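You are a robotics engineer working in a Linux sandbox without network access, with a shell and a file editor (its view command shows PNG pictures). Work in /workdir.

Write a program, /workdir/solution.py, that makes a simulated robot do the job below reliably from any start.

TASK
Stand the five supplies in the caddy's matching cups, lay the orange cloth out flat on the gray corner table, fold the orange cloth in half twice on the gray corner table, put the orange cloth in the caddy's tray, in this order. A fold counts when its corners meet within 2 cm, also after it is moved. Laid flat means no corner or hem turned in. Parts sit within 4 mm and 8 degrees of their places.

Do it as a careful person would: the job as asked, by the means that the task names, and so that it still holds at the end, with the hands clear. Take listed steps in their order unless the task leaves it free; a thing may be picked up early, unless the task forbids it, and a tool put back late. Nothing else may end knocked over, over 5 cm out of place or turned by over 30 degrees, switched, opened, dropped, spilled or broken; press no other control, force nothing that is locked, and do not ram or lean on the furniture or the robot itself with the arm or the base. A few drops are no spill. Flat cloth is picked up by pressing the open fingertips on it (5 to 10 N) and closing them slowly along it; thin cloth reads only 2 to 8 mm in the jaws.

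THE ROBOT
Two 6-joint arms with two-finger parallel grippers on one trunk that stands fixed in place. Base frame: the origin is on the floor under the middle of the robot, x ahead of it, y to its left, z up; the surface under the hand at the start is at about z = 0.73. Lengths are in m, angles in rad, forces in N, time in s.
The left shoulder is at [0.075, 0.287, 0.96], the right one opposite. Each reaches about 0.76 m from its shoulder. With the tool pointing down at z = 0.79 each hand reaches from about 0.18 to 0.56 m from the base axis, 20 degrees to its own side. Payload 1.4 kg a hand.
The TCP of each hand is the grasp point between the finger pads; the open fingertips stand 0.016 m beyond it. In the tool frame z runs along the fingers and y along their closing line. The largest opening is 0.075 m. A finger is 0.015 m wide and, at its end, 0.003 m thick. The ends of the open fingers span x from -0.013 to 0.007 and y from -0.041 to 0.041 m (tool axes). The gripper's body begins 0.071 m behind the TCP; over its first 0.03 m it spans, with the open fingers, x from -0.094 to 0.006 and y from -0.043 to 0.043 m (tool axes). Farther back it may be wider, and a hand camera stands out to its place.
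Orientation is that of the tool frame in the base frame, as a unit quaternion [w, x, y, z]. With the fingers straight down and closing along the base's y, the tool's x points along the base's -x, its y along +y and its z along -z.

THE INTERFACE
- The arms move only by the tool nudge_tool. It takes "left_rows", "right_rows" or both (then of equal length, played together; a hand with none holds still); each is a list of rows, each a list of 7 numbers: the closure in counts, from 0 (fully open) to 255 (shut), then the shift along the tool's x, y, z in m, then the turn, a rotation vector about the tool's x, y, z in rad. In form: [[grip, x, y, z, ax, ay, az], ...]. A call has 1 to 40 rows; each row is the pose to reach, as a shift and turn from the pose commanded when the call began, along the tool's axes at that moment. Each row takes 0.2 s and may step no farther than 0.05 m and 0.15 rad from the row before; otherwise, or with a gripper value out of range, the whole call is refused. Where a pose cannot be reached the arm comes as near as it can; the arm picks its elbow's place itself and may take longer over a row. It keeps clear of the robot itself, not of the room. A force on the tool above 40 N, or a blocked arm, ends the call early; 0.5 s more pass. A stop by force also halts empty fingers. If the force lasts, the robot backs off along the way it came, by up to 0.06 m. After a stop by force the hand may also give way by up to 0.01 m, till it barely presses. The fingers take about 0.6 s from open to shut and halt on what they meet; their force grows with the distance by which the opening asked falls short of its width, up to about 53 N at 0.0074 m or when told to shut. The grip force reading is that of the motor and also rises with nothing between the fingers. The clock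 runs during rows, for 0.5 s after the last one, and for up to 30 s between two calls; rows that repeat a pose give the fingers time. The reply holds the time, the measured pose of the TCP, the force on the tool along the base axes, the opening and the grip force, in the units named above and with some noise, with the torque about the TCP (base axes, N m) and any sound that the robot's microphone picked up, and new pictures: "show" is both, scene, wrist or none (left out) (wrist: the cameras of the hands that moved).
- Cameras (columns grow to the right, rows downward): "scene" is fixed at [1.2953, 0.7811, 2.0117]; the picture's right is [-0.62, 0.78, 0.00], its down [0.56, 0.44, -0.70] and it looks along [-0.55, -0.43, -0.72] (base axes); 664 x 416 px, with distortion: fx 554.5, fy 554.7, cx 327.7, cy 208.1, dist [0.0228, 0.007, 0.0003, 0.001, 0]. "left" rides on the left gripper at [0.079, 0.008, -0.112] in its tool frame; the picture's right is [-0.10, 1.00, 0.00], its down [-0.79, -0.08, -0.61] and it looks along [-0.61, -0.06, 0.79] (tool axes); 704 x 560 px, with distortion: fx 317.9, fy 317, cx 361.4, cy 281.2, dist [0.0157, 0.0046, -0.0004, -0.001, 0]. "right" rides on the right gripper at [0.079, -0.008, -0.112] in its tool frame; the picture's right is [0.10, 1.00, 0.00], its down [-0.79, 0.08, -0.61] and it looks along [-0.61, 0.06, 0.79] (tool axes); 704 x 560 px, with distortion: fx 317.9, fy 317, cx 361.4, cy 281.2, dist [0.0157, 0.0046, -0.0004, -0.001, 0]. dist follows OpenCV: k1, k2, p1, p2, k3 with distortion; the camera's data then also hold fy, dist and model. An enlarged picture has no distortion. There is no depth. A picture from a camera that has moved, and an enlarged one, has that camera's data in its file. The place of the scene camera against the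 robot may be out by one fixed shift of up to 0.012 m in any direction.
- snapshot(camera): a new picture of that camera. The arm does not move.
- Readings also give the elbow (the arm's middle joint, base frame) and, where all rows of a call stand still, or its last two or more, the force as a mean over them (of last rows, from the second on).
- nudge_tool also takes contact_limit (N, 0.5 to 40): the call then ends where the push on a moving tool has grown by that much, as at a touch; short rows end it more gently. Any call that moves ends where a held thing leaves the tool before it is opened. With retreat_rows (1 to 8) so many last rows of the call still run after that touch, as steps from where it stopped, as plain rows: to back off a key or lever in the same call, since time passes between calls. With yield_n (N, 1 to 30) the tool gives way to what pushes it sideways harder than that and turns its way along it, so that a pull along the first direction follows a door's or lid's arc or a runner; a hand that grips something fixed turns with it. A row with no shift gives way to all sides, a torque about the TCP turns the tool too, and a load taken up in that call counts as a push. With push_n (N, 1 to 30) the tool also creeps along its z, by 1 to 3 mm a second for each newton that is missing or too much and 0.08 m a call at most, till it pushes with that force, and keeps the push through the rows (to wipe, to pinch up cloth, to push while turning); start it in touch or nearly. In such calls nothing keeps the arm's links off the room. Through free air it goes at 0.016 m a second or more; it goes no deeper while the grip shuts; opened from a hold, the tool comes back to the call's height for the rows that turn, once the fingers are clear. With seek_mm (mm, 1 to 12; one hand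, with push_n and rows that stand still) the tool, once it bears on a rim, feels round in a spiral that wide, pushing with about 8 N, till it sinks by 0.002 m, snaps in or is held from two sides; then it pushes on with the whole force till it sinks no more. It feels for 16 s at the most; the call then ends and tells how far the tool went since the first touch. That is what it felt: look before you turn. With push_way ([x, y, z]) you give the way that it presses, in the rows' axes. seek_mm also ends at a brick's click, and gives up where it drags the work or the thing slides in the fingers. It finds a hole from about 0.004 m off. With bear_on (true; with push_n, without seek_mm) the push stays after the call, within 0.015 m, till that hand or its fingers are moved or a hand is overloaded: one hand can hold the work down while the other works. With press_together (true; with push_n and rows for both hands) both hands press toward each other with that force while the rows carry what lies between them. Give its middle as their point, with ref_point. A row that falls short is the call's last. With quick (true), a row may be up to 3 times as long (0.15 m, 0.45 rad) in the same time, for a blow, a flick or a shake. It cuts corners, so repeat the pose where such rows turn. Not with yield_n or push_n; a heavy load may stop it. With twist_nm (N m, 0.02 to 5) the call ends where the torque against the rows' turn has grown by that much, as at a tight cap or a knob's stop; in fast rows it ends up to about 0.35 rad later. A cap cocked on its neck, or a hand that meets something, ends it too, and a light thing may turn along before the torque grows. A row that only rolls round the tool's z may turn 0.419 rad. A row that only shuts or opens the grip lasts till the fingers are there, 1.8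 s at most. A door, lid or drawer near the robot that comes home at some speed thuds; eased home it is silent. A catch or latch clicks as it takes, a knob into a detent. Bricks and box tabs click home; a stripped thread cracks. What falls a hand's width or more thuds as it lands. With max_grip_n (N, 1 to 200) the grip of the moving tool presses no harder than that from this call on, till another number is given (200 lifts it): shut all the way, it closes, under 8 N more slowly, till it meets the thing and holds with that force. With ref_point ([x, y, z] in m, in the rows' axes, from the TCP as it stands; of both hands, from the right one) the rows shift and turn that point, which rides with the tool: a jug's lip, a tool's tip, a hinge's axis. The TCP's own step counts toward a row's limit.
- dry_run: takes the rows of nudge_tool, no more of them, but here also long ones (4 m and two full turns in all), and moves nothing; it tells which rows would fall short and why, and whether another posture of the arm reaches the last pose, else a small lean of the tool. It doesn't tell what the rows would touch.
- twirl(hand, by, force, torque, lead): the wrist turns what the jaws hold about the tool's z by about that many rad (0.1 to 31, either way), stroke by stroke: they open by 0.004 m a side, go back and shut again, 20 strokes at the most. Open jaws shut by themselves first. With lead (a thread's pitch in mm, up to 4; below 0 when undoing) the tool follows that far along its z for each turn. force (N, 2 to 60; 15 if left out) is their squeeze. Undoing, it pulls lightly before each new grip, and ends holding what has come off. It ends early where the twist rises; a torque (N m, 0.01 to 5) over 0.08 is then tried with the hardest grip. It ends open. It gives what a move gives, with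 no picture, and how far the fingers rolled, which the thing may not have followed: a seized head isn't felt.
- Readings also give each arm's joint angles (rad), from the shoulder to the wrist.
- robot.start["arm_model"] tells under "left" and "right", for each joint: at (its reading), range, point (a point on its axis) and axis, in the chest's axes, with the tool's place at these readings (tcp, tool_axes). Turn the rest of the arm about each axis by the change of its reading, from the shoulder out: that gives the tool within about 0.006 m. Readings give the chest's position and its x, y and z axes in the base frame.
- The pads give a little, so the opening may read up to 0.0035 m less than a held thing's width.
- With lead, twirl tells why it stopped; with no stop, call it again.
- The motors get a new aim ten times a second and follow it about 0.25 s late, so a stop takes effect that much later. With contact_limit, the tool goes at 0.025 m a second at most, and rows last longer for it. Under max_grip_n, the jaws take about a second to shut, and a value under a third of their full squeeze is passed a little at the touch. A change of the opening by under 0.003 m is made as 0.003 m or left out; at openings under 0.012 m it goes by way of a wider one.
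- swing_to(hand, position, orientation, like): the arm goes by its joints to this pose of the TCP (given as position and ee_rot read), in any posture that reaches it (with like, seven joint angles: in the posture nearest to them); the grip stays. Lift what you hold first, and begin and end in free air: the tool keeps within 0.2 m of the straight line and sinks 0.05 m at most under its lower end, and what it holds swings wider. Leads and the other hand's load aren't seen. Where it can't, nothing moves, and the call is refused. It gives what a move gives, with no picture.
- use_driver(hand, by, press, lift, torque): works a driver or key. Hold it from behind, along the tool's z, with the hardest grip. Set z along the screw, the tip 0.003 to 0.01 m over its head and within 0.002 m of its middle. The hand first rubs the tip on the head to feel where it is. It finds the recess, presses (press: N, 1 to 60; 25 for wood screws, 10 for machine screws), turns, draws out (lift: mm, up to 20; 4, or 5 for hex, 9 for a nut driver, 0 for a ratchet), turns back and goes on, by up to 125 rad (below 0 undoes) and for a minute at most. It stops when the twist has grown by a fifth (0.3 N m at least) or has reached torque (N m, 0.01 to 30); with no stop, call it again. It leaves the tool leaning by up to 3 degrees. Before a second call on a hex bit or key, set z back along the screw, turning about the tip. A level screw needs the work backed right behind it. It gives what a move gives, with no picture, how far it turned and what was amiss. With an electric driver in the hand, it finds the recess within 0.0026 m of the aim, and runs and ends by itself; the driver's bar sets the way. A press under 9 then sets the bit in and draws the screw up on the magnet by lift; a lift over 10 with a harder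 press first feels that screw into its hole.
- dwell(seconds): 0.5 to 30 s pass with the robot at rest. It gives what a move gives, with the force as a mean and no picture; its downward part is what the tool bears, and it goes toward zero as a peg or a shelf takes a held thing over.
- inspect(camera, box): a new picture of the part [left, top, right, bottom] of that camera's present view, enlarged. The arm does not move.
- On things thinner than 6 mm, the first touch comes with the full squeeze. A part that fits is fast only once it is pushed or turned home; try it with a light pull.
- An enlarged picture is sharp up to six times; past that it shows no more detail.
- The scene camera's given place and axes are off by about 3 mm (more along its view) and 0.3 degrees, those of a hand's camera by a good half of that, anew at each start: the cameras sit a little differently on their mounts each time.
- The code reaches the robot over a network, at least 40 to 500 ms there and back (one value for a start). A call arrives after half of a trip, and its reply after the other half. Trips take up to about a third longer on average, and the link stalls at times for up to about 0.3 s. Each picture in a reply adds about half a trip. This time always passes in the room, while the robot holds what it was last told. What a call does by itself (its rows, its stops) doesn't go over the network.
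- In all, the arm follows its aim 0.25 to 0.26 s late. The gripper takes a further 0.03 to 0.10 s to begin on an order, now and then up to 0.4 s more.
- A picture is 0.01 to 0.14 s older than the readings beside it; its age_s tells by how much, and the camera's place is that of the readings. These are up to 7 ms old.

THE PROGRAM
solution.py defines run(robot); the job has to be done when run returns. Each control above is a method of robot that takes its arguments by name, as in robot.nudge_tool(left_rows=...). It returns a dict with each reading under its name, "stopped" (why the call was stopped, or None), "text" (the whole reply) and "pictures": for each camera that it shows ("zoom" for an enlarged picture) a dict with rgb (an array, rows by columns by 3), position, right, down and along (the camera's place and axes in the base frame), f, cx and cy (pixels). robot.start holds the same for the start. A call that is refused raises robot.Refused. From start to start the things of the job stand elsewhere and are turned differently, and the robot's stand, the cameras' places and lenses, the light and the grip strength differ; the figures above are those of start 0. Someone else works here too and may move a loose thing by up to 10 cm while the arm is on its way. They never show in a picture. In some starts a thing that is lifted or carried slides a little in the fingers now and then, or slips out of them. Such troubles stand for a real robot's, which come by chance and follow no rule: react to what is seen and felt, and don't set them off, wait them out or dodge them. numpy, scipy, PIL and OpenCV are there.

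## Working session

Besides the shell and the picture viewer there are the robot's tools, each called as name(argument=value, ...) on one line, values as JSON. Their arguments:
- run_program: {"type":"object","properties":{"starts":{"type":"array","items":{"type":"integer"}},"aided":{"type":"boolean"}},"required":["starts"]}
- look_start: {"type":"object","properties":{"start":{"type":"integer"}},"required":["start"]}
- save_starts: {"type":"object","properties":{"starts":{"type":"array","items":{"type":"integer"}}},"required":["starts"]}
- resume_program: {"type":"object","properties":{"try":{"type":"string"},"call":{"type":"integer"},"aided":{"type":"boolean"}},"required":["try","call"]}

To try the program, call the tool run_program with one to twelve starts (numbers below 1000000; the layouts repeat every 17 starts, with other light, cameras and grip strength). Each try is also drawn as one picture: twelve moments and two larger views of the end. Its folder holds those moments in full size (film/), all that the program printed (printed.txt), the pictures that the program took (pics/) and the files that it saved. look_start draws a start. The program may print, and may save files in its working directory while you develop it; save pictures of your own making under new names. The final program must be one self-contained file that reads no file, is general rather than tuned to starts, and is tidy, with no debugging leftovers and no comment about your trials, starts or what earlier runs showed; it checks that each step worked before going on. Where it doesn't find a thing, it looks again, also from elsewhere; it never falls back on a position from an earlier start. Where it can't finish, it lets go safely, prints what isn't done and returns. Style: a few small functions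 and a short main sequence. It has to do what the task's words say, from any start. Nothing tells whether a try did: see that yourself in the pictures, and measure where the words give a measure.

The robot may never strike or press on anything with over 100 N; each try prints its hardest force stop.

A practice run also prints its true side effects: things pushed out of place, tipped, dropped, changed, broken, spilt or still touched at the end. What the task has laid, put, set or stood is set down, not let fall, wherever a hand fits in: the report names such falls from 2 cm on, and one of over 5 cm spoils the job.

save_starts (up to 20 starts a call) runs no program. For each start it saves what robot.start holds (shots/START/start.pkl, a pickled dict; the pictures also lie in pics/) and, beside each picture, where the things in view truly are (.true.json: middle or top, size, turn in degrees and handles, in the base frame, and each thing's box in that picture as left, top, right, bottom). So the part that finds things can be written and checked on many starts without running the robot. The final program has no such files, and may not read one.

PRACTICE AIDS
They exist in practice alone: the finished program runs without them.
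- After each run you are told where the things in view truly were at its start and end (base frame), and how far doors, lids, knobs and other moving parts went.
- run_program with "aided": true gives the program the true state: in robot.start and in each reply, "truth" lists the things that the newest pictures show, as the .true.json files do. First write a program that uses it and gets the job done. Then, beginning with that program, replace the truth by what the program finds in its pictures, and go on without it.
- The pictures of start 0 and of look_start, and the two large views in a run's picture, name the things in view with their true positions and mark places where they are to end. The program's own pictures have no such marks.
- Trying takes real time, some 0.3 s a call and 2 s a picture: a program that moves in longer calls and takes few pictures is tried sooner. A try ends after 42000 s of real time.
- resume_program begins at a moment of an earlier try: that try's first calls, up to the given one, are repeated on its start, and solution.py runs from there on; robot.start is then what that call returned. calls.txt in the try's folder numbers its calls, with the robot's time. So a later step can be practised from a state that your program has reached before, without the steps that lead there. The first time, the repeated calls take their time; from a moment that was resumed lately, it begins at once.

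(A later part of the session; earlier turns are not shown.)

run_program(starts=[206,224,242,261,279,298,306,331,350,370,388,407], aided=true)

```text
start 206: the program did not end by itself; ended at 76 s after 41 calls; force stops 0; side effects: none; picture: runs/039_start206/film.png
truly, at the start (base frame, m): green caddy middle [0.367, -0.24, 0.742], turned -72.0 degrees; alcohol bottle middle [0.32, -0.617, 0.783], turned 25.0 degrees; glue stick middle [0.296, -0.568, 0.778], turned 34.0 degrees; grease jar middle [0.224, -0.615, 0.756], turned 144.0 degrees; needle tube middle [0.34, -0.543, 0.773], turned -102.0 degrees; oil bottle middle [0.422, -0.52, 0.771], turned -102.0 degrees; orange cloth middle [0.479, 0.28, 0.731], its own corners [[0.323, 0.438, 0.731], [0.322, 0.136, 0.731], [0.626, 0.129, 0.731], [0.626, 0.431, 0.733]], 100% lying open; gray corner table top [0.456, -0.226, 0.73], turned -90.0 degrees; caddy's tray top [0.333, -0.251, 0.734], turned -72.0 degrees; supplies board middle [0.34, -0.543, 0.736], turned -102.0 degrees; teal t-shirt middle [0.529, -0.731, 0.772], its own corners (two of the hem, then the upper outer ends) [[0.434, -0.741, 0.732], [0.55, -0.719, 0.731], [0.434, -0.806, 0.74], [0.452, -0.668, 0.733]], the middle of its top edge [0.613, -0.784, 0.74], 11% lying open
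truly, at the end (base frame, m): green caddy middle [0.367, -0.24, 0.742], turned -72.0 degrees; alcohol bottle middle [0.32, -0.617, 0.783], turned 25.0 degrees; glue stick middle [0.296, -0.568, 0.778], turned 34.0 degrees; grease jar middle [0.224, -0.615, 0.756], turned 144.0 degrees; needle tube middle [0.34, -0.543, 0.773], turned -102.0 degrees; oil bottle middle [0.422, -0.52, 0.771], turned -102.0 degrees; orange cloth middle [0.479, 0.28, 0.731], its own corners [[0.323, 0.438, 0.731], [0.322, 0.136, 0.731], [0.626, 0.129, 0.731], [0.626, 0.431, 0.733]], 100% lying open; gray corner table top [0.456, -0.226, 0.73], turned -90.0 degrees; caddy's tray top [0.333, -0.251, 0.734], turned -72.0 degrees; supplies board middle [0.34, -0.543, 0.736], turned -102.0 degrees; teal t-shirt middle [0.529, -0.731, 0.772], its own corners (two of the hem, then the upper outer ends) [[0.434, -0.741, 0.732], [0.55, -0.719, 0.731], [0.434, -0.806, 0.74], [0.452, -0.668, 0.733]], the middle of its top edge [0.613, -0.784, 0.74], 11% lying open

start 224: the program ran to its end; ended at 1502 s after 832 calls; force stops 0; side effects: none; picture: runs/039_start224/film.png
truly, at the start (base frame, m): green caddy middle [0.33, -0.234, 0.742], turned -78.0 degrees; alcohol bottle middle [0.491, -0.486, 0.748], turned -91.0 degrees; glue stick middle [0.31, -0.553, 0.778], turned -151.0 degrees; grease jar middle [0.21, -0.584, 0.756], turned 16.0 degrees; needle tube middle [0.299, -0.495, 0.773], turned -94.0 degrees; oil bottle middle [0.336, -0.634, 0.74], turned -4.0 degrees; orange cloth middle [0.435, 0.264, 0.731], its own corners [[0.356, 0.471, 0.731], [0.233, 0.195, 0.731], [0.508, 0.066, 0.731], [0.63, 0.342, 0.733]], 100% lying open; gray corner table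 top [0.42, -0.191, 0.73], turned -90.0 degrees; caddy's tray top [0.296, -0.241, 0.734], turned -78.0 degrees; supplies board middle [0.299, -0.495, 0.736], turned -94.0 degrees; teal t-shirt middle [0.493, -0.696, 0.772], its own corners (two of the hem, then the upper outer ends) [[0.398, -0.706, 0.732], [0.515, -0.683, 0.731], [0.399, -0.77, 0.74], [0.417, -0.633, 0.733]], the middle of its top edge [0.577, -0.749, 0.74], 11% lying open
truly, at the end (base frame, m): green caddy middle [0.331, -0.234, 0.742], turned -78.0 degrees; alcohol bottle middle [0.413, -0.132, 0.781], turned 159.0 degrees; glue stick middle [0.423, -0.177, 0.776], turned -118.0 degrees; grease jar middle [0.434, -0.226, 0.756], turned 19.0 degrees; needle tube middle [0.442, -0.27, 0.771], turned -177.0 degrees; oil bottle middle [0.45, -0.304, 0.769], turned -130.0 degrees; orange cloth middle [0.435, 0.264, 0.731], its own corners [[0.356, 0.471, 0.731], [0.233, 0.195, 0.731], [0.508, 0.066, 0.731], [0.63, 0.342, 0.733]], 100% lying open; gray corner table top [0.42, -0.191, 0.73], turned -90.0 degrees; caddy's tray top [0.297, -0.241, 0.734], turned -78.0 degrees; supplies board middle [0.298, -0.494, 0.736], turned -94.0 degrees
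time up

start 242: the program ran to its end; ended at 495 s after 410 calls; force stops 0; side effects: none; picture: runs/039_start242/film.png
truly, at the start (base frame, m): green caddy middle [0.433, -0.077, 0.742], turned -71.0 degrees; alcohol bottle middle [0.362, -0.584, 0.748], turned 0.0 degrees; glue stick middle [0.442, -0.556, 0.743], turned -178.0 degrees; grease jar middle [0.257, -0.513, 0.758], turned 166.0 degrees; needle tube middle [0.36, -0.433, 0.773], turned -87.0 degrees; oil bottle middle [0.433, -0.389, 0.771], turned -87.0 degrees; orange cloth middle [0.574, 0.335, 0.731], its own corners [[0.425, 0.499, 0.731], [0.411, 0.197, 0.731], [0.714, 0.177, 0.731], [0.728, 0.479, 0.733]], 100% lying open; gray corner table top [0.491, -0.12, 0.73], turned -90.0 degrees; caddy's tray top [0.4, -0.088, 0.734], turned -71.0 degrees; supplies board middle [0.361, -0.433, 0.736], turned -87.0 degrees; teal t-shirt middle [0.564, -0.625, 0.772], its own corners (two of the hem, then the upper outer ends) [[0.469, -0.635, 0.732], [0.586, -0.613, 0.731], [0.47, -0.7, 0.74], [0.488, -0.562, 0.733]], the middle of its top edge [0.648, -0.678, 0.74], 11% lying open
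truly, at the end (base frame, m): green caddy middle [0.434, -0.077, 0.742], turned -71.0 degrees; alcohol bottle middle [0.402, -0.091, 0.752], turned 30.0 degrees; glue stick middle [0.442, -0.556, 0.743], turned -178.0 degrees; grease jar middle [0.535, -0.054, 0.756], turned -149.0 degrees; needle tube middle [0.549, -0.097, 0.771], turned 29.0 degrees; oil bottle middle [0.559, -0.13, 0.769], turned 173.0 degrees; orange cloth middle [0.35, 0.269, 0.736], its own corners [[0.308, 0.465, 0.731], [0.234, 0.172, 0.731], [0.406, 0.099, 0.731], [0.517, 0.302, 0.733]], 69% lying open; gray corner table top [0.491, -0.12, 0.73], turned -90.0 degrees; caddy's tray top [0.401, -0.088, 0.734], turned -71.0 degrees; supplies board middle [0.36, -0.433, 0.736], turned -86.0 degrees
Stopped: the cloth does not lie flat
Not done: stand the alcohol bottle in its cup, stand the glue stick in its cup, lay flat, fold once, fold again, put in tray

start 261: the program ran to its end; ended at 888 s after 547 calls; force stops 0; side effects: none; picture: runs/039_start261/film.png
truly, at the start (base frame, m): green caddy middle [0.414, -0.076, 0.742], turned -111.0 degrees; alcohol bottle middle [0.546, -0.496, 0.748], turned 86.0 degrees; glue stick middle [0.226, -0.506, 0.772], turned -94.0 degrees; grease jar middle [0.313, -0.508, 0.757], turned 144.0 degrees; needle tube middle [0.361, -0.42, 0.773], turned -90.0 degrees; oil bottle middle [0.436, -0.38, 0.771], turned -90.0 degrees; orange cloth middle [0.576, 0.319, 0.731], its own corners [[0.451, 0.501, 0.731], [0.396, 0.204, 0.731], [0.694, 0.144, 0.731], [0.748, 0.441, 0.733]], 100% lying open; gray corner table top [0.491, -0.12, 0.73], turned -90.0 degrees; caddy's tray top [0.381, -0.064, 0.734], turned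 -111.0 degrees; supplies board middle [0.361, -0.42, 0.736], turned -90.0 degrees; teal t-shirt middle [0.564, -0.625, 0.772], its own corners (two of the hem, then the upper outer ends) [[0.469, -0.635, 0.732], [0.586, -0.613, 0.731], [0.47, -0.7, 0.74], [0.488, -0.562, 0.733]], the middle of its top edge [0.648, -0.678, 0.74], 11% lying open
truly, at the end (base frame, m): green caddy middle [0.414, -0.076, 0.742], turned -111.0 degrees; alcohol bottle middle [0.539, -0.035, 0.781], turned 102.0 degrees; glue stick middle [0.522, -0.079, 0.776], turned -156.0 degrees; grease jar middle [0.504, -0.124, 0.756], turned -162.0 degrees; needle tube middle [0.487, -0.166, 0.771], turned -38.0 degrees; oil bottle middle [0.475, -0.198, 0.769], turned -82.0 degrees; orange cloth middle [0.377, -0.072, 0.74], its own corners [[0.311, 0.011, 0.735], [0.339, 0.013, 0.735], [0.339, 0.019, 0.737], [0.328, 0.015, 0.736]], 27% lying open; gray corner table top [0.491, -0.12, 0.73], turned -90.0 degrees; caddy's tray top [0.381, -0.064, 0.734], turned -111.0 degrees; supplies board middle [0.359, -0.42, 0.736], turned -90.0 degrees; teal t-shirt middle [0.565, -0.625, 0.77], its own corners (two of the hem, then the upper outer ends) [[0.469, -0.635, 0.732], [0.586, -0.613, 0.731], [0.469, -0.701, 0.74], [0.487, -0.562, 0.732]], the middle of its top edge [0.648, -0.678, 0.74], 12% lying open
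Done.

start 279: the program ran to its end; ended at 414 s after 267 calls; force stops 0; side effects: none; picture: runs/039_start279/film.png
truly, at the start (base frame, m): green caddy middle [0.366, -0.118, 0.742], turned -70.0 degrees; alcohol bottle middle [0.396, -0.557, 0.777], turned -10.0 degrees; glue stick middle [0.458, -0.519, 0.778], turned -8.0 degrees; grease jar middle [0.238, -0.557, 0.752], turned 30.0 degrees; needle tube middle [0.364, -0.444, 0.773], turned -102.0 degrees; oil bottle middle [0.344, -0.509, 0.771], turned -2.0 degrees; orange cloth middle [0.465, 0.316, 0.731], its own corners [[0.301, 0.465, 0.731], [0.315, 0.163, 0.731], [0.619, 0.172, 0.731], [0.604, 0.474, 0.733]], 100% lying open; gray corner table top [0.456, -0.156, 0.73], turned -90.0 degrees; caddy's tray top [0.333, -0.13, 0.734], turned -70.0 degrees; supplies board middle [0.364, -0.444, 0.736], turned -102.0 degrees; teal t-shirt middle [0.529, -0.661, 0.772], its own corners (two of the hem, then the upper outer ends) [[0.434, -0.671, 0.732], [0.55, -0.648, 0.731], [0.434, -0.735, 0.74], [0.452, -0.597, 0.733]], the middle of its top edge [0.613, -0.713, 0.74], 11% lying open
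truly, at the end (base frame, m): green caddy middle [0.366, -0.117, 0.742], turned -70.0 degrees; alcohol bottle middle [0.448, -0.01, 0.789], turned 13.0 degrees; glue stick middle [0.427, -0.035, 0.792], turned -20.0 degrees; grease jar middle [0.466, -0.093, 0.756], turned 42.0 degrees; needle tube middle [0.482, -0.135, 0.771], turned 25.0 degrees; oil bottle middle [0.493, -0.168, 0.769], turned 94.0 degrees; orange cloth middle [0.465, 0.316, 0.731], its own corners [[0.301, 0.465, 0.731], [0.315, 0.163, 0.731], [0.619, 0.172, 0.731], [0.604, 0.474, 0.733]], 100% lying open; gray corner table top [0.456, -0.156, 0.73], turned -90.0 degrees; caddy's tray top [0.333, -0.129, 0.734], turned -70.0 degrees; supplies board middle [0.363, -0.444, 0.736], turned -102.0 degrees; teal t-shirt middle [0.529, -0.661, 0.772], its own corners (two of the hem, then the upper outer ends) [[0.434, -0.671, 0.732], [0.55, -0.648, 0.731], [0.434, -0.735, 0.74], [0.452, -0.597, 0.733]], the middle of its top edge [0.613, -0.713, 0.74], 11% lying open
Stopped: row 1 steps farther than a row can; nothing moved
Not done: stand the glue stick in its cup, stand supplies, lay flat, fold once, fold again, put in tray

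start 298: the program ran to its end; ended at 1501 s after 984 calls; force stops 0; side effects: none; picture: runs/039_start298/film.png
truly, at the start (base frame, m): green caddy middle [0.37, -0.129, 0.742], turned -68.0 degrees; alcohol bottle middle [0.528, -0.44, 0.748], turned -96.0 degrees; glue stick middle [0.201, -0.548, 0.772], turned -51.0 degrees; grease jar middle [0.289, -0.539, 0.756], turned -14.0 degrees; needle tube middle [0.337, -0.444, 0.773], turned -87.0 degrees; oil bottle middle [0.419, -0.56, 0.765], turned -41.0 degrees; orange cloth middle [0.549, 0.335, 0.73], its own corners [[0.386, 0.485, 0.731], [0.4, 0.183, 0.731], [0.704, 0.192, 0.731], [0.672, 0.476, 0.689]], 100% lying open; gray corner table top [0.456, -0.156, 0.73], turned -90.0 degrees; caddy's tray top [0.337, -0.143, 0.734], turned -68.0 degrees; supplies board middle [0.337, -0.444, 0.736], turned -87.0 degrees; teal t-shirt middle [0.529, -0.661, 0.772], its own corners (two of the hem, then the upper outer ends) [[0.434, -0.671, 0.732], [0.55, -0.648, 0.731], [0.434, -0.735, 0.74], [0.452, -0.597, 0.733]], the middle of its top edge [0.613, -0.713, 0.74], 11% lying open
truly, at the end (base frame, m): green caddy middle [0.361, -0.133, 0.742], turned -69.0 degrees; alcohol bottle middle [0.426, -0.018, 0.781], turned -134.0 degrees; glue stick middle [0.442, -0.061, 0.776], turned -38.0 degrees; grease jar middle [0.326, -0.187, 0.755], turned 59.0 degrees; needle tube middle [0.477, -0.148, 0.771], turned 34.0 degrees; oil bottle middle [0.49, -0.18, 0.769], turned -21.0 degrees; orange cloth middle [0.537, 0.288, 0.732], its own corners [[0.391, 0.38, 0.732], [0.691, 0.338, 0.731], [0.695, 0.338, 0.732], [0.396, 0.375, 0.735]], 54% lying open; gray corner table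 top [0.456, -0.156, 0.73], turned -90.0 degrees; caddy's tray top [0.328, -0.145, 0.734], turned -69.0 degrees; supplies board middle [0.335, -0.444, 0.736], turned -87.0 degrees; teal t-shirt middle [0.529, -0.66, 0.772], its own corners (two of the hem, then the upper outer ends) [[0.434, -0.671, 0.732], [0.55, -0.648, 0.731], [0.434, -0.735, 0.74], [0.452, -0.597, 0.732]], the middle of its top edge [0.613, -0.713, 0.74], 12% lying open
time up

start 306: the program ran to its end; ended at 970 s after 546 calls; force stops 0; side effects: none; picture: runs/039_start306/film.png
truly, at the start (base frame, m): green caddy middle [0.383, -0.144, 0.742], turned -97.0 degrees; alcohol bottle middle [0.412, -0.538, 0.748], turned -1.0 degrees; glue stick middle [0.354, -0.466, 0.778], turned -104.0 degrees; grease jar middle [0.279, -0.436, 0.758], turned -84.0 degrees; needle tube middle [0.349, -0.388, 0.773], turned -84.0 degrees; oil bottle middle [0.42, -0.341, 0.771], turned -84.0 degrees; orange cloth middle [0.554, 0.382, 0.731], its own corners [[0.41, 0.551, 0.731], [0.387, 0.249, 0.731], [0.689, 0.22, 0.731], [0.709, 0.519, 0.714]], 100% lying open; gray corner table top [0.456, -0.085, 0.73], turned -90.0 degrees; caddy's tray top [0.348, -0.14, 0.734], turned -97.0 degrees; supplies board middle [0.349, -0.388, 0.736], turned -84.0 degrees; teal t-shirt middle [0.529, -0.59, 0.772], its own corners (two of the hem, then the upper outer ends) [[0.434, -0.6, 0.732], [0.55, -0.577, 0.731], [0.434, -0.664, 0.74], [0.452, -0.527, 0.733]], the middle of its top edge [0.613, -0.642, 0.74], 11% lying open
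truly, at the end (base frame, m): green caddy middle [0.382, -0.145, 0.742], turned -97.0 degrees; alcohol bottle middle [0.494, -0.075, 0.781], turned 22.0 degrees; glue stick middle [0.489, -0.122, 0.776], turned -60.0 degrees; grease jar middle [0.481, -0.17, 0.756], turned -43.0 degrees; needle tube middle [0.477, -0.215, 0.771], turned 40.0 degrees; oil bottle middle [0.471, -0.249, 0.769], turned -87.0 degrees; orange cloth middle [0.344, -0.153, 0.739], its own corners [[0.286, -0.067, 0.737], [0.293, -0.066, 0.735], [0.293, -0.065, 0.736], [0.296, -0.068, 0.738]], 27% lying open; gray corner table top [0.456, -0.085, 0.73], turned -90.0 degrees; caddy's tray top [0.348, -0.14, 0.734], turned -97.0 degrees; supplies board middle [0.348, -0.385, 0.736], turned -84.0 degrees; teal t-shirt middle [0.528, -0.589, 0.769], its own corners (two of the hem, then the upper outer ends) [[0.433, -0.601, 0.732], [0.55, -0.577, 0.731], [0.433, -0.668, 0.74], [0.451, -0.527, 0.731]], the middle of its top edge [0.613, -0.642, 0.74], 12% lying open
Not done: stand the glue stick in its cup

start 331: the program ran to its end; ended at 1503 s after 810 calls; force stops 0; side effects: bed cloth is still touched; picture: runs/039_start331/film.png
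truly, at the start (base frame, m): green caddy middle [0.349, -0.195, 0.742], turned -96.0 degrees; alcohol bottle middle [0.386, -0.565, 0.783], turned 32.0 degrees; glue stick middle [0.22, -0.447, 0.778], turned -90.0 degrees; grease jar middle [0.182, -0.56, 0.758], turned 28.0 degrees; needle tube middle [0.295, -0.487, 0.773], turned -90.0 degrees; oil bottle middle [0.295, -0.611, 0.74], turned 4.0 degrees; orange cloth middle [0.526, 0.305, 0.73], its own corners [[0.389, 0.48, 0.731], [0.354, 0.179, 0.731], [0.655, 0.138, 0.731], [0.662, 0.41, 0.674]], 100% lying open; gray corner table top [0.42, -0.191, 0.73], turned -90.0 degrees; caddy's tray top [0.315, -0.191, 0.734], turned -96.0 degrees; supplies board middle [0.295, -0.487, 0.736], turned -90.0 degrees; teal t-shirt middle [0.493, -0.696, 0.772], its own corners (two of the hem, then the upper outer ends) [[0.398, -0.706, 0.732], [0.515, -0.683, 0.731], [0.399, -0.77, 0.74], [0.417, -0.633, 0.733]], the middle of its top edge [0.577, -0.749, 0.74], 11% lying open
truly, at the end (base frame, m): green caddy middle [0.349, -0.195, 0.742], turned -97.0 degrees; alcohol bottle middle [0.461, -0.123, 0.781], turned 89.0 degrees; glue stick middle [0.454, -0.169, 0.776], turned -126.0 degrees; grease jar middle [0.448, -0.218, 0.756], turned 3.0 degrees; needle tube middle [0.443, -0.263, 0.771], turned -107.0 degrees; oil bottle middle [0.44, -0.297, 0.769], turned -142.0 degrees; orange cloth middle [0.311, -0.196, 0.743], its own corners [[0.239, -0.116, 0.736], [0.259, -0.117, 0.735], [0.258, -0.114, 0.737], [0.248, -0.117, 0.736]], 26% lying open; caddy's tray top [0.314, -0.191, 0.734], turned -97.0 degrees; supplies board middle [0.294, -0.485, 0.736], turned -90.0 degrees
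time up

start 350: the program ran to its end; ended at 852 s after 470 calls; force stops 0; side effects: none; picture: runs/039_start350/film.png
truly, at the start (base frame, m): green caddy middle [0.381, -0.235, 0.742], turned -94.0 degrees; alcohol bottle middle [0.399, -0.608, 0.748], turned 179.0 degrees; glue stick middle [0.19, -0.554, 0.772], turned 122.0 degrees; grease jar middle [0.282, -0.534, 0.758], turned 28.0 degrees; needle tube middle [0.325, -0.455, 0.773], turned -90.0 degrees; oil bottle middle [0.452, -0.471, 0.765], turned 20.0 degrees; orange cloth middle [0.47, 0.351, 0.731], its own corners [[0.298, 0.491, 0.731], [0.33, 0.19, 0.731], [0.633, 0.217, 0.731], [0.6, 0.517, 0.733]], 100% lying open; gray corner table top [0.456, -0.156, 0.73], turned -90.0 degrees; caddy's tray top [0.346, -0.233, 0.734], turned -94.0 degrees; supplies board middle [0.325, -0.455, 0.736], turned -90.0 degrees; teal t-shirt middle [0.529, -0.661, 0.772], its own corners (two of the hem, then the upper outer ends) [[0.434, -0.671, 0.732], [0.55, -0.648, 0.731], [0.434, -0.735, 0.74], [0.452, -0.597, 0.733]], the middle of its top edge [0.613, -0.713, 0.74], 11% lying open
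truly, at the end (base frame, m): green caddy middle [0.381, -0.235, 0.742], turned -94.0 degrees; alcohol bottle middle [0.488, -0.159, 0.781], turned -162.0 degrees; glue stick middle [0.485, -0.206, 0.776], turned 124.0 degrees; grease jar middle [0.482, -0.255, 0.756], turned 15.0 degrees; needle tube middle [0.478, -0.299, 0.771], turned 36.0 degrees; oil bottle middle [0.477, -0.334, 0.769], turned 14.0 degrees; orange cloth middle [0.386, 0.178, 0.732], its own corners [[0.277, 0.366, 0.731], [0.217, 0.071, 0.731], [0.458, -0.003, 0.731], [0.567, 0.276, 0.733]], 96% lying open; gray corner table top [0.456, -0.156, 0.73], turned -90.0 degrees; caddy's tray top [0.346, -0.233, 0.734], turned -94.0 degrees; supplies board middle [0.322, -0.452, 0.736], turned -91.0 degrees; teal t-shirt middle [0.528, -0.661, 0.771], its own corners (two of the hem, then the upper outer ends) [[0.433, -0.671, 0.732], [0.55, -0.648, 0.731], [0.434, -0.735, 0.74], [0.449, -0.597, 0.731]], the middle of its top edge [0.613, -0.713, 0.74], 12% lying open
Stopped: the fold did not come out right
Not done: fold once, fold again, put in tray

start 370: the program ran to its end; ended at 909 s after 530 calls; force stops 0; side effects: none; picture: runs/039_start370/film.png
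truly, at the start (base frame, m): green caddy middle [0.367, -0.285, 0.742], turned -89.0 degrees; alcohol bottle middle [0.394, -0.625, 0.777], turned 161.0 degrees; glue stick middle [0.289, -0.628, 0.772], turned 164.0 degrees; grease jar middle [0.463, -0.501, 0.758], turned -62.0 degrees; needle tube middle [0.348, -0.511, 0.773], turned -95.0 degrees; oil bottle middle [0.492, -0.6, 0.74], turned 85.0 degrees; orange cloth middle [0.539, 0.247, 0.731], its own corners [[0.405, 0.424, 0.731], [0.364, 0.125, 0.731], [0.664, 0.077, 0.731], [0.705, 0.376, 0.723]], 100% lying open; gray corner table top [0.456, -0.226, 0.73], turned -90.0 degrees; caddy's tray top [0.332, -0.285, 0.734], turned -89.0 degrees; supplies board middle [0.348, -0.511, 0.736], turned -95.0 degrees; teal t-shirt middle [0.529, -0.731, 0.772], its own corners (two of the hem, then the upper outer ends) [[0.434, -0.741, 0.732], [0.55, -0.719, 0.731], [0.434, -0.806, 0.74], [0.452, -0.668, 0.733]], the middle of its top edge [0.613, -0.784, 0.74], 11% lying open
truly, at the end (base frame, m): green caddy middle [0.367, -0.285, 0.742], turned -89.0 degrees; alcohol bottle middle [0.467, -0.2, 0.781], turned -165.0 degrees; glue stick middle [0.469, -0.246, 0.776], turned 140.0 degrees; grease jar middle [0.47, -0.295, 0.756], turned -101.0 degrees; needle tube middle [0.47, -0.34, 0.771], turned -108.0 degrees; oil bottle middle [0.469, -0.376, 0.769], turned -136.0 degrees; orange cloth middle [0.336, -0.295, 0.739], its own corners [[0.256, -0.229, 0.737], [0.266, -0.224, 0.735], [0.265, -0.22, 0.737], [0.269, -0.222, 0.738]], 28% lying open; gray corner table top [0.456, -0.226, 0.73], turned -90.0 degrees; caddy's tray top [0.332, -0.285, 0.734], turned -89.0 degrees; supplies board middle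 [0.345, -0.51, 0.736], turned -95.0 degrees
Done.

start 388: the program ran to its end; ended at 852 s after 442 calls; force stops 0; side effects: none; picture: runs/039_start388/film.png
truly, at the start (base frame, m): green caddy middle [0.348, -0.216, 0.742], turned -102.0 degrees; alcohol bottle middle [0.397, -0.555, 0.783], turned 135.0 degrees; glue stick middle [0.427, -0.509, 0.772], turned 154.0 degrees; grease jar middle [0.197, -0.587, 0.756], turned -108.0 degrees; needle tube middle [0.29, -0.491, 0.773], turned -90.0 degrees; oil bottle middle [0.288, -0.569, 0.771], turned -17.0 degrees; orange cloth middle [0.537, 0.281, 0.73], its own corners [[0.375, 0.432, 0.731], [0.387, 0.13, 0.731], [0.69, 0.136, 0.731], [0.66, 0.419, 0.685]], 100% lying open; gray corner table top [0.42, -0.191, 0.73], turned -90.0 degrees; caddy's tray top [0.313, -0.209, 0.734], turned -102.0 degrees; supplies board middle [0.29, -0.491, 0.736], turned -90.0 degrees; teal t-shirt middle [0.493, -0.696, 0.772], its own corners (two of the hem, then the upper outer ends) [[0.398, -0.706, 0.732], [0.515, -0.683, 0.731], [0.399, -0.77, 0.74], [0.417, -0.633, 0.733]], the middle of its top edge [0.577, -0.749, 0.74], 11% lying open
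truly, at the end (base frame, m): green caddy middle [0.348, -0.216, 0.742], turned -102.0 degrees; alcohol bottle middle [0.464, -0.154, 0.781], turned 124.0 degrees; glue stick middle [0.455, -0.2, 0.776], turned 79.0 degrees; grease jar middle [0.446, -0.248, 0.756], turned -29.0 degrees; needle tube middle [0.435, -0.293, 0.771], turned -12.0 degrees; oil bottle middle [0.428, -0.327, 0.769], turned -5.0 degrees; orange cloth middle [0.305, -0.206, 0.739], its own corners [[0.246, -0.121, 0.738], [0.254, -0.122, 0.735], [0.253, -0.119, 0.736], [0.257, -0.121, 0.738]], 27% lying open; gray corner table top [0.42, -0.191, 0.73], turned -90.0 degrees; caddy's tray top [0.313, -0.209, 0.734], turned -102.0 degrees; supplies board middle [0.288, -0.49, 0.736], turned -90.0 degrees; teal t-shirt middle [0.493, -0.696, 0.772], its own corners (two of the hem, then the upper outer ends) [[0.398, -0.706, 0.732], [0.515, -0.683, 0.731], [0.399, -0.77, 0.74], [0.417, -0.633, 0.733]], the middle of its top edge [0.577, -0.749, 0.74], 11% lying open
Done.

start 407: the program ran to its end; ended at 1014 s after 514 calls; force stops 1, the hardest at 40 N; side effects: none; picture: runs/039_start407/film.png
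truly, at the start (base frame, m): green caddy middle [0.476, -0.137, 0.742], turned -84.0 degrees; alcohol bottle middle [0.445, -0.456, 0.783], turned 175.0 degrees; glue stick middle [0.274, -0.489, 0.772], turned -22.0 degrees; grease jar middle [0.353, -0.423, 0.758], turned -90.0 degrees; needle tube middle [0.428, -0.384, 0.773], turned -90.0 degrees; oil bottle middle [0.53, -0.358, 0.771], turned -135.0 degrees; orange cloth middle [0.539, 0.402, 0.731], its own corners [[0.35, 0.516, 0.731], [0.422, 0.223, 0.731], [0.718, 0.291, 0.731], [0.645, 0.584, 0.733]], 100% lying open; gray corner table top [0.526, -0.085, 0.73], turned -90.0 degrees; caddy's tray top [0.441, -0.14, 0.734], turned -84.0 degrees; supplies board middle [0.428, -0.384, 0.736], turned -90.0 degrees; teal t-shirt middle [0.6, -0.59, 0.772], its own corners (two of the hem, then the upper outer ends) [[0.504, -0.6, 0.732], [0.621, -0.577, 0.731], [0.505, -0.664, 0.74], [0.523, -0.527, 0.733]], the middle of its top edge [0.683, -0.642, 0.74], 11% lying open
truly, at the end (base frame, m): green caddy middle [0.475, -0.137, 0.742], turned -85.0 degrees; alcohol bottle middle [0.443, -0.455, 0.783], turned 175.0 degrees; glue stick middle [0.572, -0.091, 0.776], turned -102.0 degrees; grease jar middle [0.578, -0.14, 0.756], turned -42.0 degrees; needle tube middle [0.581, -0.185, 0.771], turned 17.0 degrees; oil bottle middle [0.585, -0.218, 0.769], turned 134.0 degrees; orange cloth middle [0.439, -0.147, 0.739], its own corners [[0.356, -0.078, 0.737], [0.375, -0.077, 0.735], [0.375, -0.073, 0.736], [0.366, -0.073, 0.737]], 28% lying open; gray corner table top [0.526, -0.085, 0.73], turned -90.0 degrees; caddy's tray top [0.44, -0.141, 0.734], turned -85.0 degrees; supplies board middle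 [0.427, -0.383, 0.736], turned -90.0 degrees; teal t-shirt middle [0.6, -0.59, 0.772], its own corners (two of the hem, then the upper outer ends) [[0.504, -0.6, 0.732], [0.621, -0.577, 0.731], [0.505, -0.664, 0.74], [0.523, -0.527, 0.733]], the middle of its top edge [0.683, -0.642, 0.74], 11% lying open
Not done: stand the alcohol bottle in its cup
```

```bash
cd /workdir
tail -8 runs/039_start206/printed.txt; echo; cat runs/039_start224/log.txt | cut -c1-200 | head -120
```

```text
84 survey [('blue',0),('yellow',1),('red',1),('white',0),('purple',1)]
132 take ('yellow',[2,0,17],0.0409)
148 regard yellow held[1,-1,16] 8 corr[1,0,0] off[2,0,64] m[1.2,0.8] err[-1,1,1] tilt 1/1
160 aim (2,['-1,0,26/0'])
167 enter (True,'0,0,21/0 1,0,16/1 0,0,11/1 -1,0,4/1')
172 rest -1,0,3/2 -1,0,3/4 -1,0,3/-1
172 put ('yellow','cup',True)
195 take ('red',[0,0,24],0.0151)
209 regard red held[0,-1,20] -1 corr[1,0,0] off[1,-5,63] m[1.0,0.5] err[-1,2,2] tilt 2/1
223 aim (3,['-2,1,23/0'])
247 enter (True,'W1,1,22/2 3,0,20/1 W3,0,21/2 4,0,20/4 W2,0,20/3 W2,0,21/3 W-2,1,20/0 -3,1,20/6 W-3,0,20/6 W-3,1,20/7 W-2,0,20/5 W-2,0,20/6 W-2,0,19/10 W-2,0,20/8 W-2,0,20/8 W3,0,6/0 3,0,3/3')
252 rest 3,0,2/4 3,0,2/6 3,0,3/0
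252 put ('red','cup',True)
275 take ('purple',[1,0,28],0.0238)
288 regard purple held[1,-1,24] -1 corr[0,0,-1] off[-5,1,64] m[1.0,0.6] err[-1,2,3] tilt 1/0
299 aim (1,['0,0,27/0'])
306 enter (True,'-1,0,23/0 W-2,0,22/-0 1,0,18/0 0,0,13/1 -1,-1,7/1')
313 rest -1,0,3/2 0,0,3/4 0,0,3/5 -1,0,3/-0
313 put ('purple','cup',True)
357 take ('white',[0,0,3],0.0336)
381 rest 0,0,4/1 -1,0,-1/1 -1,0,-3/0 -1,1,-3/4 -1,2,-4/7 -2,2,-3/-2
381 put ('white','lay',False)
414 take ('white',[-10,0,16],0.0336)
430 regard white held[-8,0,13] -42 corr[-1,1,-1] off[-128,-65,60] m[0.7,0.2] err[-1,1,1] tilt 8/5
443 rest 0,0,5/0 0,1,2/4 0,1,2/4 1,1,2/4 1,1,3/0
443 put ('white','stand',False)
466 take ('white',[0,0,19],0.0336)
479 regard white held[-3,0,18] 0 corr[0,0,-1] off[3,1,61] m[0.3,0.3] err[0,3,-2] tilt 1/1
492 aim (2,['1,0,26/0'])
497 enter (True,'W-1,-1,23/1 0,0,20/1 -1,-1,14/1 -1,0,10/1')
506 rest 0,-1,2/1 0,0,0/1 0,0,-2/2 0,0,-2/3 0,0,-2/4 -1,0,-2/-1
506 put ('white','cup',True)
547 take ('blue',[16,0,8],0.0199)
569 rest -1,0,4/-0 0,0,0/2 0,-1,-1/6 0,0,-1/9 -1,-1,-1/-2
569 put ('blue','lay',False)
593 take ('blue',[-2,0,10],0.0196)
614 regard blue held[5,-1,14] -38 corr[-1,1,-1] off[-156,11,58] m[0.9,0.0] err[1,-7,-2] tilt 7/5
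628 rest -2,-1,4/2 -2,-2,0/1 -3,-3,-1/2 -3,-3,-1/4 -3,-3,-2/6 -3,-3,-1/-1
628 put ('blue','stand',False)
653 take ('blue',[-1,0,9],0.0202)
668 regard blue held[1,-1,6] -1 corr[1,0,-1] off[0,1,63] m[0.9,0.6] err[0,1,1] tilt 1/0
680 aim (2,['-1,0,25/1'])
686 enter (True,'-2,0,19/1 W-2,0,19/2 -1,0,14/1 0,0,9/1')
693 rest 1,-1,3/1 1,-1,1/2 1,-1,1/3 1,0,0/6 1,0,1/2
693 put ('blue','cup',True)
712 check_cups [True,True,False,True,True]
758 survey [('red',1)]
778 take ('red',[0,0,24],0.0148)
791 regard red held[-1,-1,40] -5 corr[-2,0,2] off[-3,5,47] m[1.0,0.5] err[-1,2,-11] tilt 4/1
808 aim (6,['-3,-1,44/1'])
860 enter (False,'W-1,0,44/0 -1,0,44/1 -1,0,44/0 -1,0,44/1 -1,0,44/1 -1,0,44/0 W7,0,44/1 W4,0,43/0 W2,4,43/-1 W2,4,43/0 W0,3,42/-0 W-6,2,42/1 W-4,2,42/0 W-4,1,42/0 W-2,-4,43/1 W-2,-3,43/-1 W-3,0,42/0 
864 regard red held[-2,-1,41] -6 corr[-2,-1,1] off[-6,-4,84] m[1.1,0.5] err[-1,-1,-14] tilt 3/5
882 aim (6,['4,6,55/1'])
938 enter (False,'W3,1,56/1 3,1,56/0 W-1,0,56/1 -1,0,56/-0 -1,0,55/1 -1,0,55/2 -1,0,55/-0 W0,0,55/1 W2,1,55/-0 W6,0,55/0 W4,2,55/-0 W0,3,54/0 W2,3,54/0 W0,2,53/0 W-1,6,52/-0 W-1,4,53/1 W-4,0,53/0 W-4,
943 regard red held[-1,-1,39] -6 corr[-1,0,1] off[1,2,91] m[1.0,0.5] err[0,0,-11] tilt 1/8
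961 aim (6,['3,0,55/1'])
1015 enter (False,'W-1,0,52/-0 -1,0,52/-0 -1,0,52/-0 -1,0,52/1 -1,0,52/0 0,0,52/-0 W0,0,52/0 W4,1,52/1 W3,2,51/-0 W1,5,50/-0 W-3,4,50/0 W-2,2,50/1 W-3,2,50/0 W-3,-2,52/0 W-2,-6,52/-0 W1,-4,52/-0 W0,-5
1020 regard red held[-2,0,41] -6 corr[-1,0,1] off[-4,-3,82] m[1.0,0.5] err[-2,0,-12] tilt 1/8
1039 regard red held[1,0,25] 0 corr[1,1,0] off[3,1,90] m[1.1,0.5] err[1,1,3] tilt 6/7
1055 aim (4,['0,-1,23/1'])
1062 enter (True,'W-1,0,22/0 -1,1,17/2 W0,1,17/0 0,0,14/1 0,1,8/1')
1068 rest -1,1,3/3 -1,1,3/4 -1,1,3/7 -1,1,4/1
1068 put ('red','cup',True)
1086 check_cups [True,False,True,True,False]
1117 survey [('yellow',1),('purple',1)]
1138 take ('yellow',[1,0,17],0.0406)
1150 regard yellow held[1,-1,16] -0 corr[0,0,0] off[-3,2,60] m[1.2,0.5] err[-1,3,1] tilt 1/1
1163 aim (3,['1,-1,23/1'])
1169 enter (True,'W1,-1,23/1 0,0,17/0 0,0,14/1 0,1,9/0')
1175 rest -1,1,1/1 -1,1,0/3 -1,0,0/4 -1,0,1/-1
1175 put ('yellow','cup',True)
1198 take ('purple',[-1,0,28],0.0241)
1209 regard purple held[0,-1,28] -1 corr[1,-1,0] off[1,-2,59] m[1.0,0.5] err[0,1,2] tilt 1/0
1221 aim (2,['-1,0,25/1'])
1232 enter (True,'-2,0,19/0 W-2,0,19/2 -2,0,19/5 W-1,0,19/4 W-1,0,19/4 W-1,0,19/4 W2,-1,10/1 2,0,8/1')
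1238 rest 2,0,1/1 2,0,1/4 2,0,1/5 2,-1,1/2
1238 put ('purple','cup',True)
1256 check_cups [True,False,True,True,False]
1271 survey [('yellow',1),('purple',1)]
1295 take ('yellow',[0,0,19],0.0409)
1307 regard yellow held[-1,-1,18] -0 corr[0,0,0] off[-3,1,62] m[1.2,0.6] err[0,3,0] tilt 1/1
1319 aim (3,['0,0,22/0'])
1326 enter (True,'2,2,19/1 W0,0,18/0 -1,0,14/0 -1,0,8/2')
1333 rest 0,0,3/2 0,1,1/2 0,1,0/3 0,1,0/5 0,0,1/-0
1333 put ('yellow','cup',True)
1358 take ('purple',[-1,0,28],0.0241)
1369 regard purple held[1,0,27] -0 corr[1,-1,0] off[4,-1,65] m[1.1,0.5] err[-1,2,1] tilt 1/1
1380 aim (2,['0,1,25/0'])
1389 enter (True,'2,1,22/0 W-2,0,19/-0 -1,-1,19/2 W-1,-1,19/2 1,0,11/0 0,-1,5/0')
1395 rest 1,-1,2/2 1,0,1/5 1,0,1/5 0,0,2/1
1395 put ('purple','cup',True)
1413 check_cups [True,False,True,True,False]
1428 survey [('yellow',1),('purple',1)]
1446 take ('yellow',[3,0,16],0.0409)
1458 regard yellow held[4,-1,16] 8 corr[-1,0,1] off[-3,-1,61] m[0.9,0.5] err[-1,1,1] tilt 1/0
1471 aim (3,['0,0,23/0'])
1490 enter (True,'3,1,20/1 W2,1,20/2 3,1,20/4 W2,1,20/4 W2,0,20/3 W1,0,20/4 W-4,-1,20/2 -4,-1,20/6 W-3,0,19/6 W-3,0,20/6 W-3,-1,20/9 W-3,0,19/7 W1,0,9/-1 1,0,4/1')
1494 rest 2,-1,2/3 2,-1,2/5 2,-1,3/0
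1494 put ('yellow','cup',True)
```

```bash
cd /workdir && ls runs/039_start206; tail -5 runs/039_start206/calls.txt | cut -c1-300; tail -3 runs/039_start206/trace.txt; cat runs/039_start206/log.txt; for k in 242 279 306 407; do echo "=== $k"; grep -v -E " aim \(| rest " runs/039_start$k/log.txt | sed -n '1,/see \[/p' | cut -c1-150; done
```

```text
calls.txt
dry.txt
film
film.png
pics
printed.txt
solution.py
trace.txt
views.pkl
37 69.0 s nudge_tool
38 70.0 s nudge_tool
39 70.4 s dry_run
40 74.8 s nudge_tool
41 75.7 s nudge_tool
26 70.0 {'show': 'wrist', 'right_rows': 1} | r [ 0.298 -0.446  1.024] q[-0.55  0.06  1.59  1.44  1.78  1.16] w0.0 F[-2.4, 0.8, -1.9] 
27 74.8 {'right_rows': 18} | r [ 0.206 -0.538  1.019] q[-0.93  0.04  1.62  1.42  1.46 -1.  ] w0.0 F[-0.8, 2.5, -3.0] 
28 75.7 {'show': 'wrist', 'right_rows': 1} | r [ 0.206 -0.539  1.02 ] q[-0.93  0.04  1.61  1.42  1.46 -1.  ] w0.0 F[-0.7, 2.2, -2.0] 
=== 242
74 survey [('blue',1),('yellow',1),('red',1),('white',0),('purple',0)]
101 take ('blue',[-1,0,8],0.02)
115 regard blue held[1,0,7] -1 corr[0,1,0] off[4,0,64] m[1.0,0.3] err[0,1,1] tilt 6/6
161 enter (True,'W-3,0,21/-0 -3,0,18/2 W3,1,20/0 3,2,19/2 W3,1,19/1 3,1,18/5 W3,2,19/2 2,1,18/6 W2,1,18/4 W1,1,18/4 W1,1,17/5 W2,0,18/5 W2,0,18/5 W2,0
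162 put ('blue','cup',True)
190 take ('yellow',[3,0,15],0.0408)
204 regard yellow held[2,0,15] 17 corr[1,0,-1] off[7,2,68] m[1.0,0.4] err[1,0,0] tilt 6/7
219 enter (True,'-1,-1,18/1 W-1,1,17/1 1,0,16/1 0,0,8/1')
226 put ('yellow','cup',True)
251 take ('red',[9,0,21],0.0147)
264 regard red held[12,-1,17] 22 corr[-1,1,-1] off[3,-2,64] m[0.7,0.6] err[0,-2,2] tilt 3/0
279 enter (True,'1,1,20/2 W0,0,20/1 0,0,20/2 0,0,16/1 -1,-1,8/0')
284 put ('red','cup',True)
326 take ('white',[15,0,4],0.0338)
342 put ('white','lay',False)
368 take ('white',[-7,0,18],0.0335)
421 MOVE r fell short
432 put ('white','stand',False)
457 MOVE r fell short
467 see [471,312] a95 [658,332] -3 [] 
=== 279
72 survey [('blue',1),('yellow',1),('red',1),('white',1),('purple',1)]
100 take ('blue',[1,0,9],0.0202)
115 regard blue held[2,-3,6] 0 corr[1,0,0] off[-4,-3,61] m[1.1,0.4] err[1,1,1] tilt 1/1
132 enter (True,'3,1,19/0 W-1,0,16/-1 0,0,15/1 0,1,10/1 -1,1,4/1')
137 put ('blue','cup',True)
159 take ('yellow',[3,0,15],0.0407)
173 regard yellow held[2,-3,17] 9 corr[1,0,0] off[3,-1,63] m[1.2,0.8] err[0,0,1] tilt 0/1
188 enter (True,'1,1,21/1 W0,1,19/0 0,0,14/1 -1,0,9/1')
194 put ('yellow','cup',True)
214 take ('red',[-1,0,23],0.0151)
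229 regard red held[-3,-2,21] -1 corr[-1,-1,-1] off[-1,3,67] m[0.6,0.6] err[-1,-1,2] tilt 1/1
248 enter (True,'3,1,20/1 W2,0,20/-0 3,1,20/3 W2,0,20/3 W1,0,20/3 W-1,0,20/0 -2,-1,14/1 W-2,-1,13/2 -2,-1,8/1')
253 put ('red','cup',True)
276 take ('white',[0,0,20],0.0335)
289 regard white held[-3,-3,30] -4 corr[1,-1,0] off[15,2,53] m[0.3,0.5] err[1,0,-10] tilt 8/6
308 enter (True,'W-4,-2,24/-2 -3,-2,21/-2 W-3,-1,13/-0 -5,-2,9/-2')
312 put ('white','cup',True)
332 take ('purple',[0,0,28],0.0245)
338 MOVE r fell short
344 regard purple held[0,-3,26] -1 corr[2,0,0] off[37,2,89] m[1.0,0.7] err[0,0,1] tilt 8/8
405 SET FREE [24.1,0.0]
407 MOVE r stopped in row 5 (right hand): the force on the tool changed by as much as was a
=== 306
73 survey [('blue',1),('yellow',1),('red',1),('white',0),('purple',1)]
112 take ('blue',[-1,0,11],0.0201)
124 regard blue held[5,1,16] 13 corr[0,0,0] off[-15,2,56] m[1.0,0.5] err[0,1,3] tilt 13/15
149 enter (True,'-1,0,24/-2 1,0,23/1 2,1,21/3 W2,1,21/2 2,1,21/5 W2,1,21/5 W2,1,21/4 W2,1,21/4 W2,0,21/4 W-2,-2,17/1 -3,-2,11/1 -3,-1,6/2')
154 put ('blue','cup',True)
179 take ('yellow',[2,0,18],0.041)
191 regard yellow held[3,1,17] 8 corr[0,0,0] off[-1,3,63] m[1.2,0.7] err[0,0,2] tilt 1/1
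209 enter (True,'0,0,20/-0 0,0,16/0 1,0,11/1 1,-1,7/1')
214 put ('yellow','cup',True)
235 take ('red',[1,0,25],0.0148)
250 regard red held[0,1,25] -0 corr[2,0,1] off[2,0,61] m[0.9,0.7] err[-1,-1,2] tilt 0/1
269 enter (True,'W1,1,21/0 3,2,19/2 W3,1,20/1 3,1,19/3 W3,1,19/4 W-2,-2,17/-0 -2,-2,13/2 -2,-3,7/1')
275 put ('red','cup',True)
298 take ('purple',[-1,0,28],0.0238)
310 regard purple held[0,1,28] -1 corr[1,-1,0] off[8,4,66] m[1.0,0.6] err[-1,-1,1] tilt 7/6
328 enter (True,'W0,1,19/-1 1,1,19/0 1,2,15/1 W1,1,13/0 1,1,10/0')
334 put ('purple','cup',True)
370 take ('white',[-9,0,12],0.0336)
390 put ('white','lay',False)
415 take ('white',[-11,0,17],0.0338)
429 regard white held[-12,3,17] -43 corr[1,0,1] off[-157,-103,57] m[0.8,0.0] err[-1,-3,-2] tilt 4/6
441 put ('white','stand',False)
462 take ('white',[-1,0,19],0.034)
473 regard white held[-2,2,21] 1 corr[1,-1,0] off[8,-2,57] m[0.3,0.4] err[-1,3,-2] tilt 6/7
493 enter (True,'W0,2,22/-2 3,3,22/-1 W-3,0,17/0 -1,0,20/-1 2,1,19/-0 W-2,0,15/-0 -2,0,8/-1')
501 put ('white','cup',True)
517 check_cups [True,True,True,True,False]
559 survey [('purple',0)]
574 see [318,307] a90 [557,394] -6 [0] 
=== 407
83 survey [('blue',1),('yellow',1),('red',1),('white',1),('purple',1)]
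126 take ('blue',[-2,0,3],0.0198)
142 regard blue held[-4,1,-1] -2 corr[0,1,0] off[3,3,67] m[1.0,0.2] err[2,0,0] tilt 5/5
164 enter (True,'W-3,0,21/-0 -1,-2,20/2 W0,0,20/0 1,-1,16/0 W1,0,16/2 0,0,13/2 -1,0,4/-0')
172 put ('blue','cup',True)
196 take ('yellow',[4,0,15],0.0403)
210 regard yellow held[6,1,14] 15 corr[-1,-1,-1] off[-2,-2,56] m[1.0,0.6] err[1,0,0] tilt 1/0
229 enter (True,'-1,0,20/0 0,0,17/1 0,1,12/-0 1,1,9/1')
236 put ('yellow','cup',True)
263 take ('red',[10,0,22],0.0146)
279 regard red held[10,1,19] 25 corr[1,0,-1] off[5,-4,55] m[0.4,0.6] err[0,-1,1] tilt 5/4
328 enter (True,'W2,-1,25/0 3,-1,23/2 W-2,0,20/-0 0,-1,19/3 W0,-1,18/2 1,0,18/5 W2,0,18/1 2,1,18/2 W3,2,18/3 W3,1,18/3 W3,2,18/7 W3,2,17/6 W3,2,18/6 W
331 put ('red','cup',True)
351 take ('white',False,0.0518)
384 survey [('white',1),('purple',1)]
399 take ('white',False,0.0515)
434 survey [('white',0),('purple',1)]
456 take ('purple',[-7,0,31],0.0239)
470 regard purple held[-7,1,27] -13 corr[0,0,1] off[-137,-88,63] m[1.0,0.5] err[0,0,1] tilt 1/1
483 put ('purple','cup',False)
509 take ('purple',[-4,0,29],0.0236)
523 regard purple held[-1,0,27] -12 corr[0,-1,1] off[4,1,60] m[1.1,0.5] err[0,1,2] tilt 4/4
542 enter (True,'-1,0,19/1 1,1,18/1 W0,-1,14/-1 -1,0,9/-0')
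550 put ('purple','cup',True)
572 see [314,311] a91 [538,404] 13 [0] cat: runs/039_start206/log.txt: No such file or directory
```

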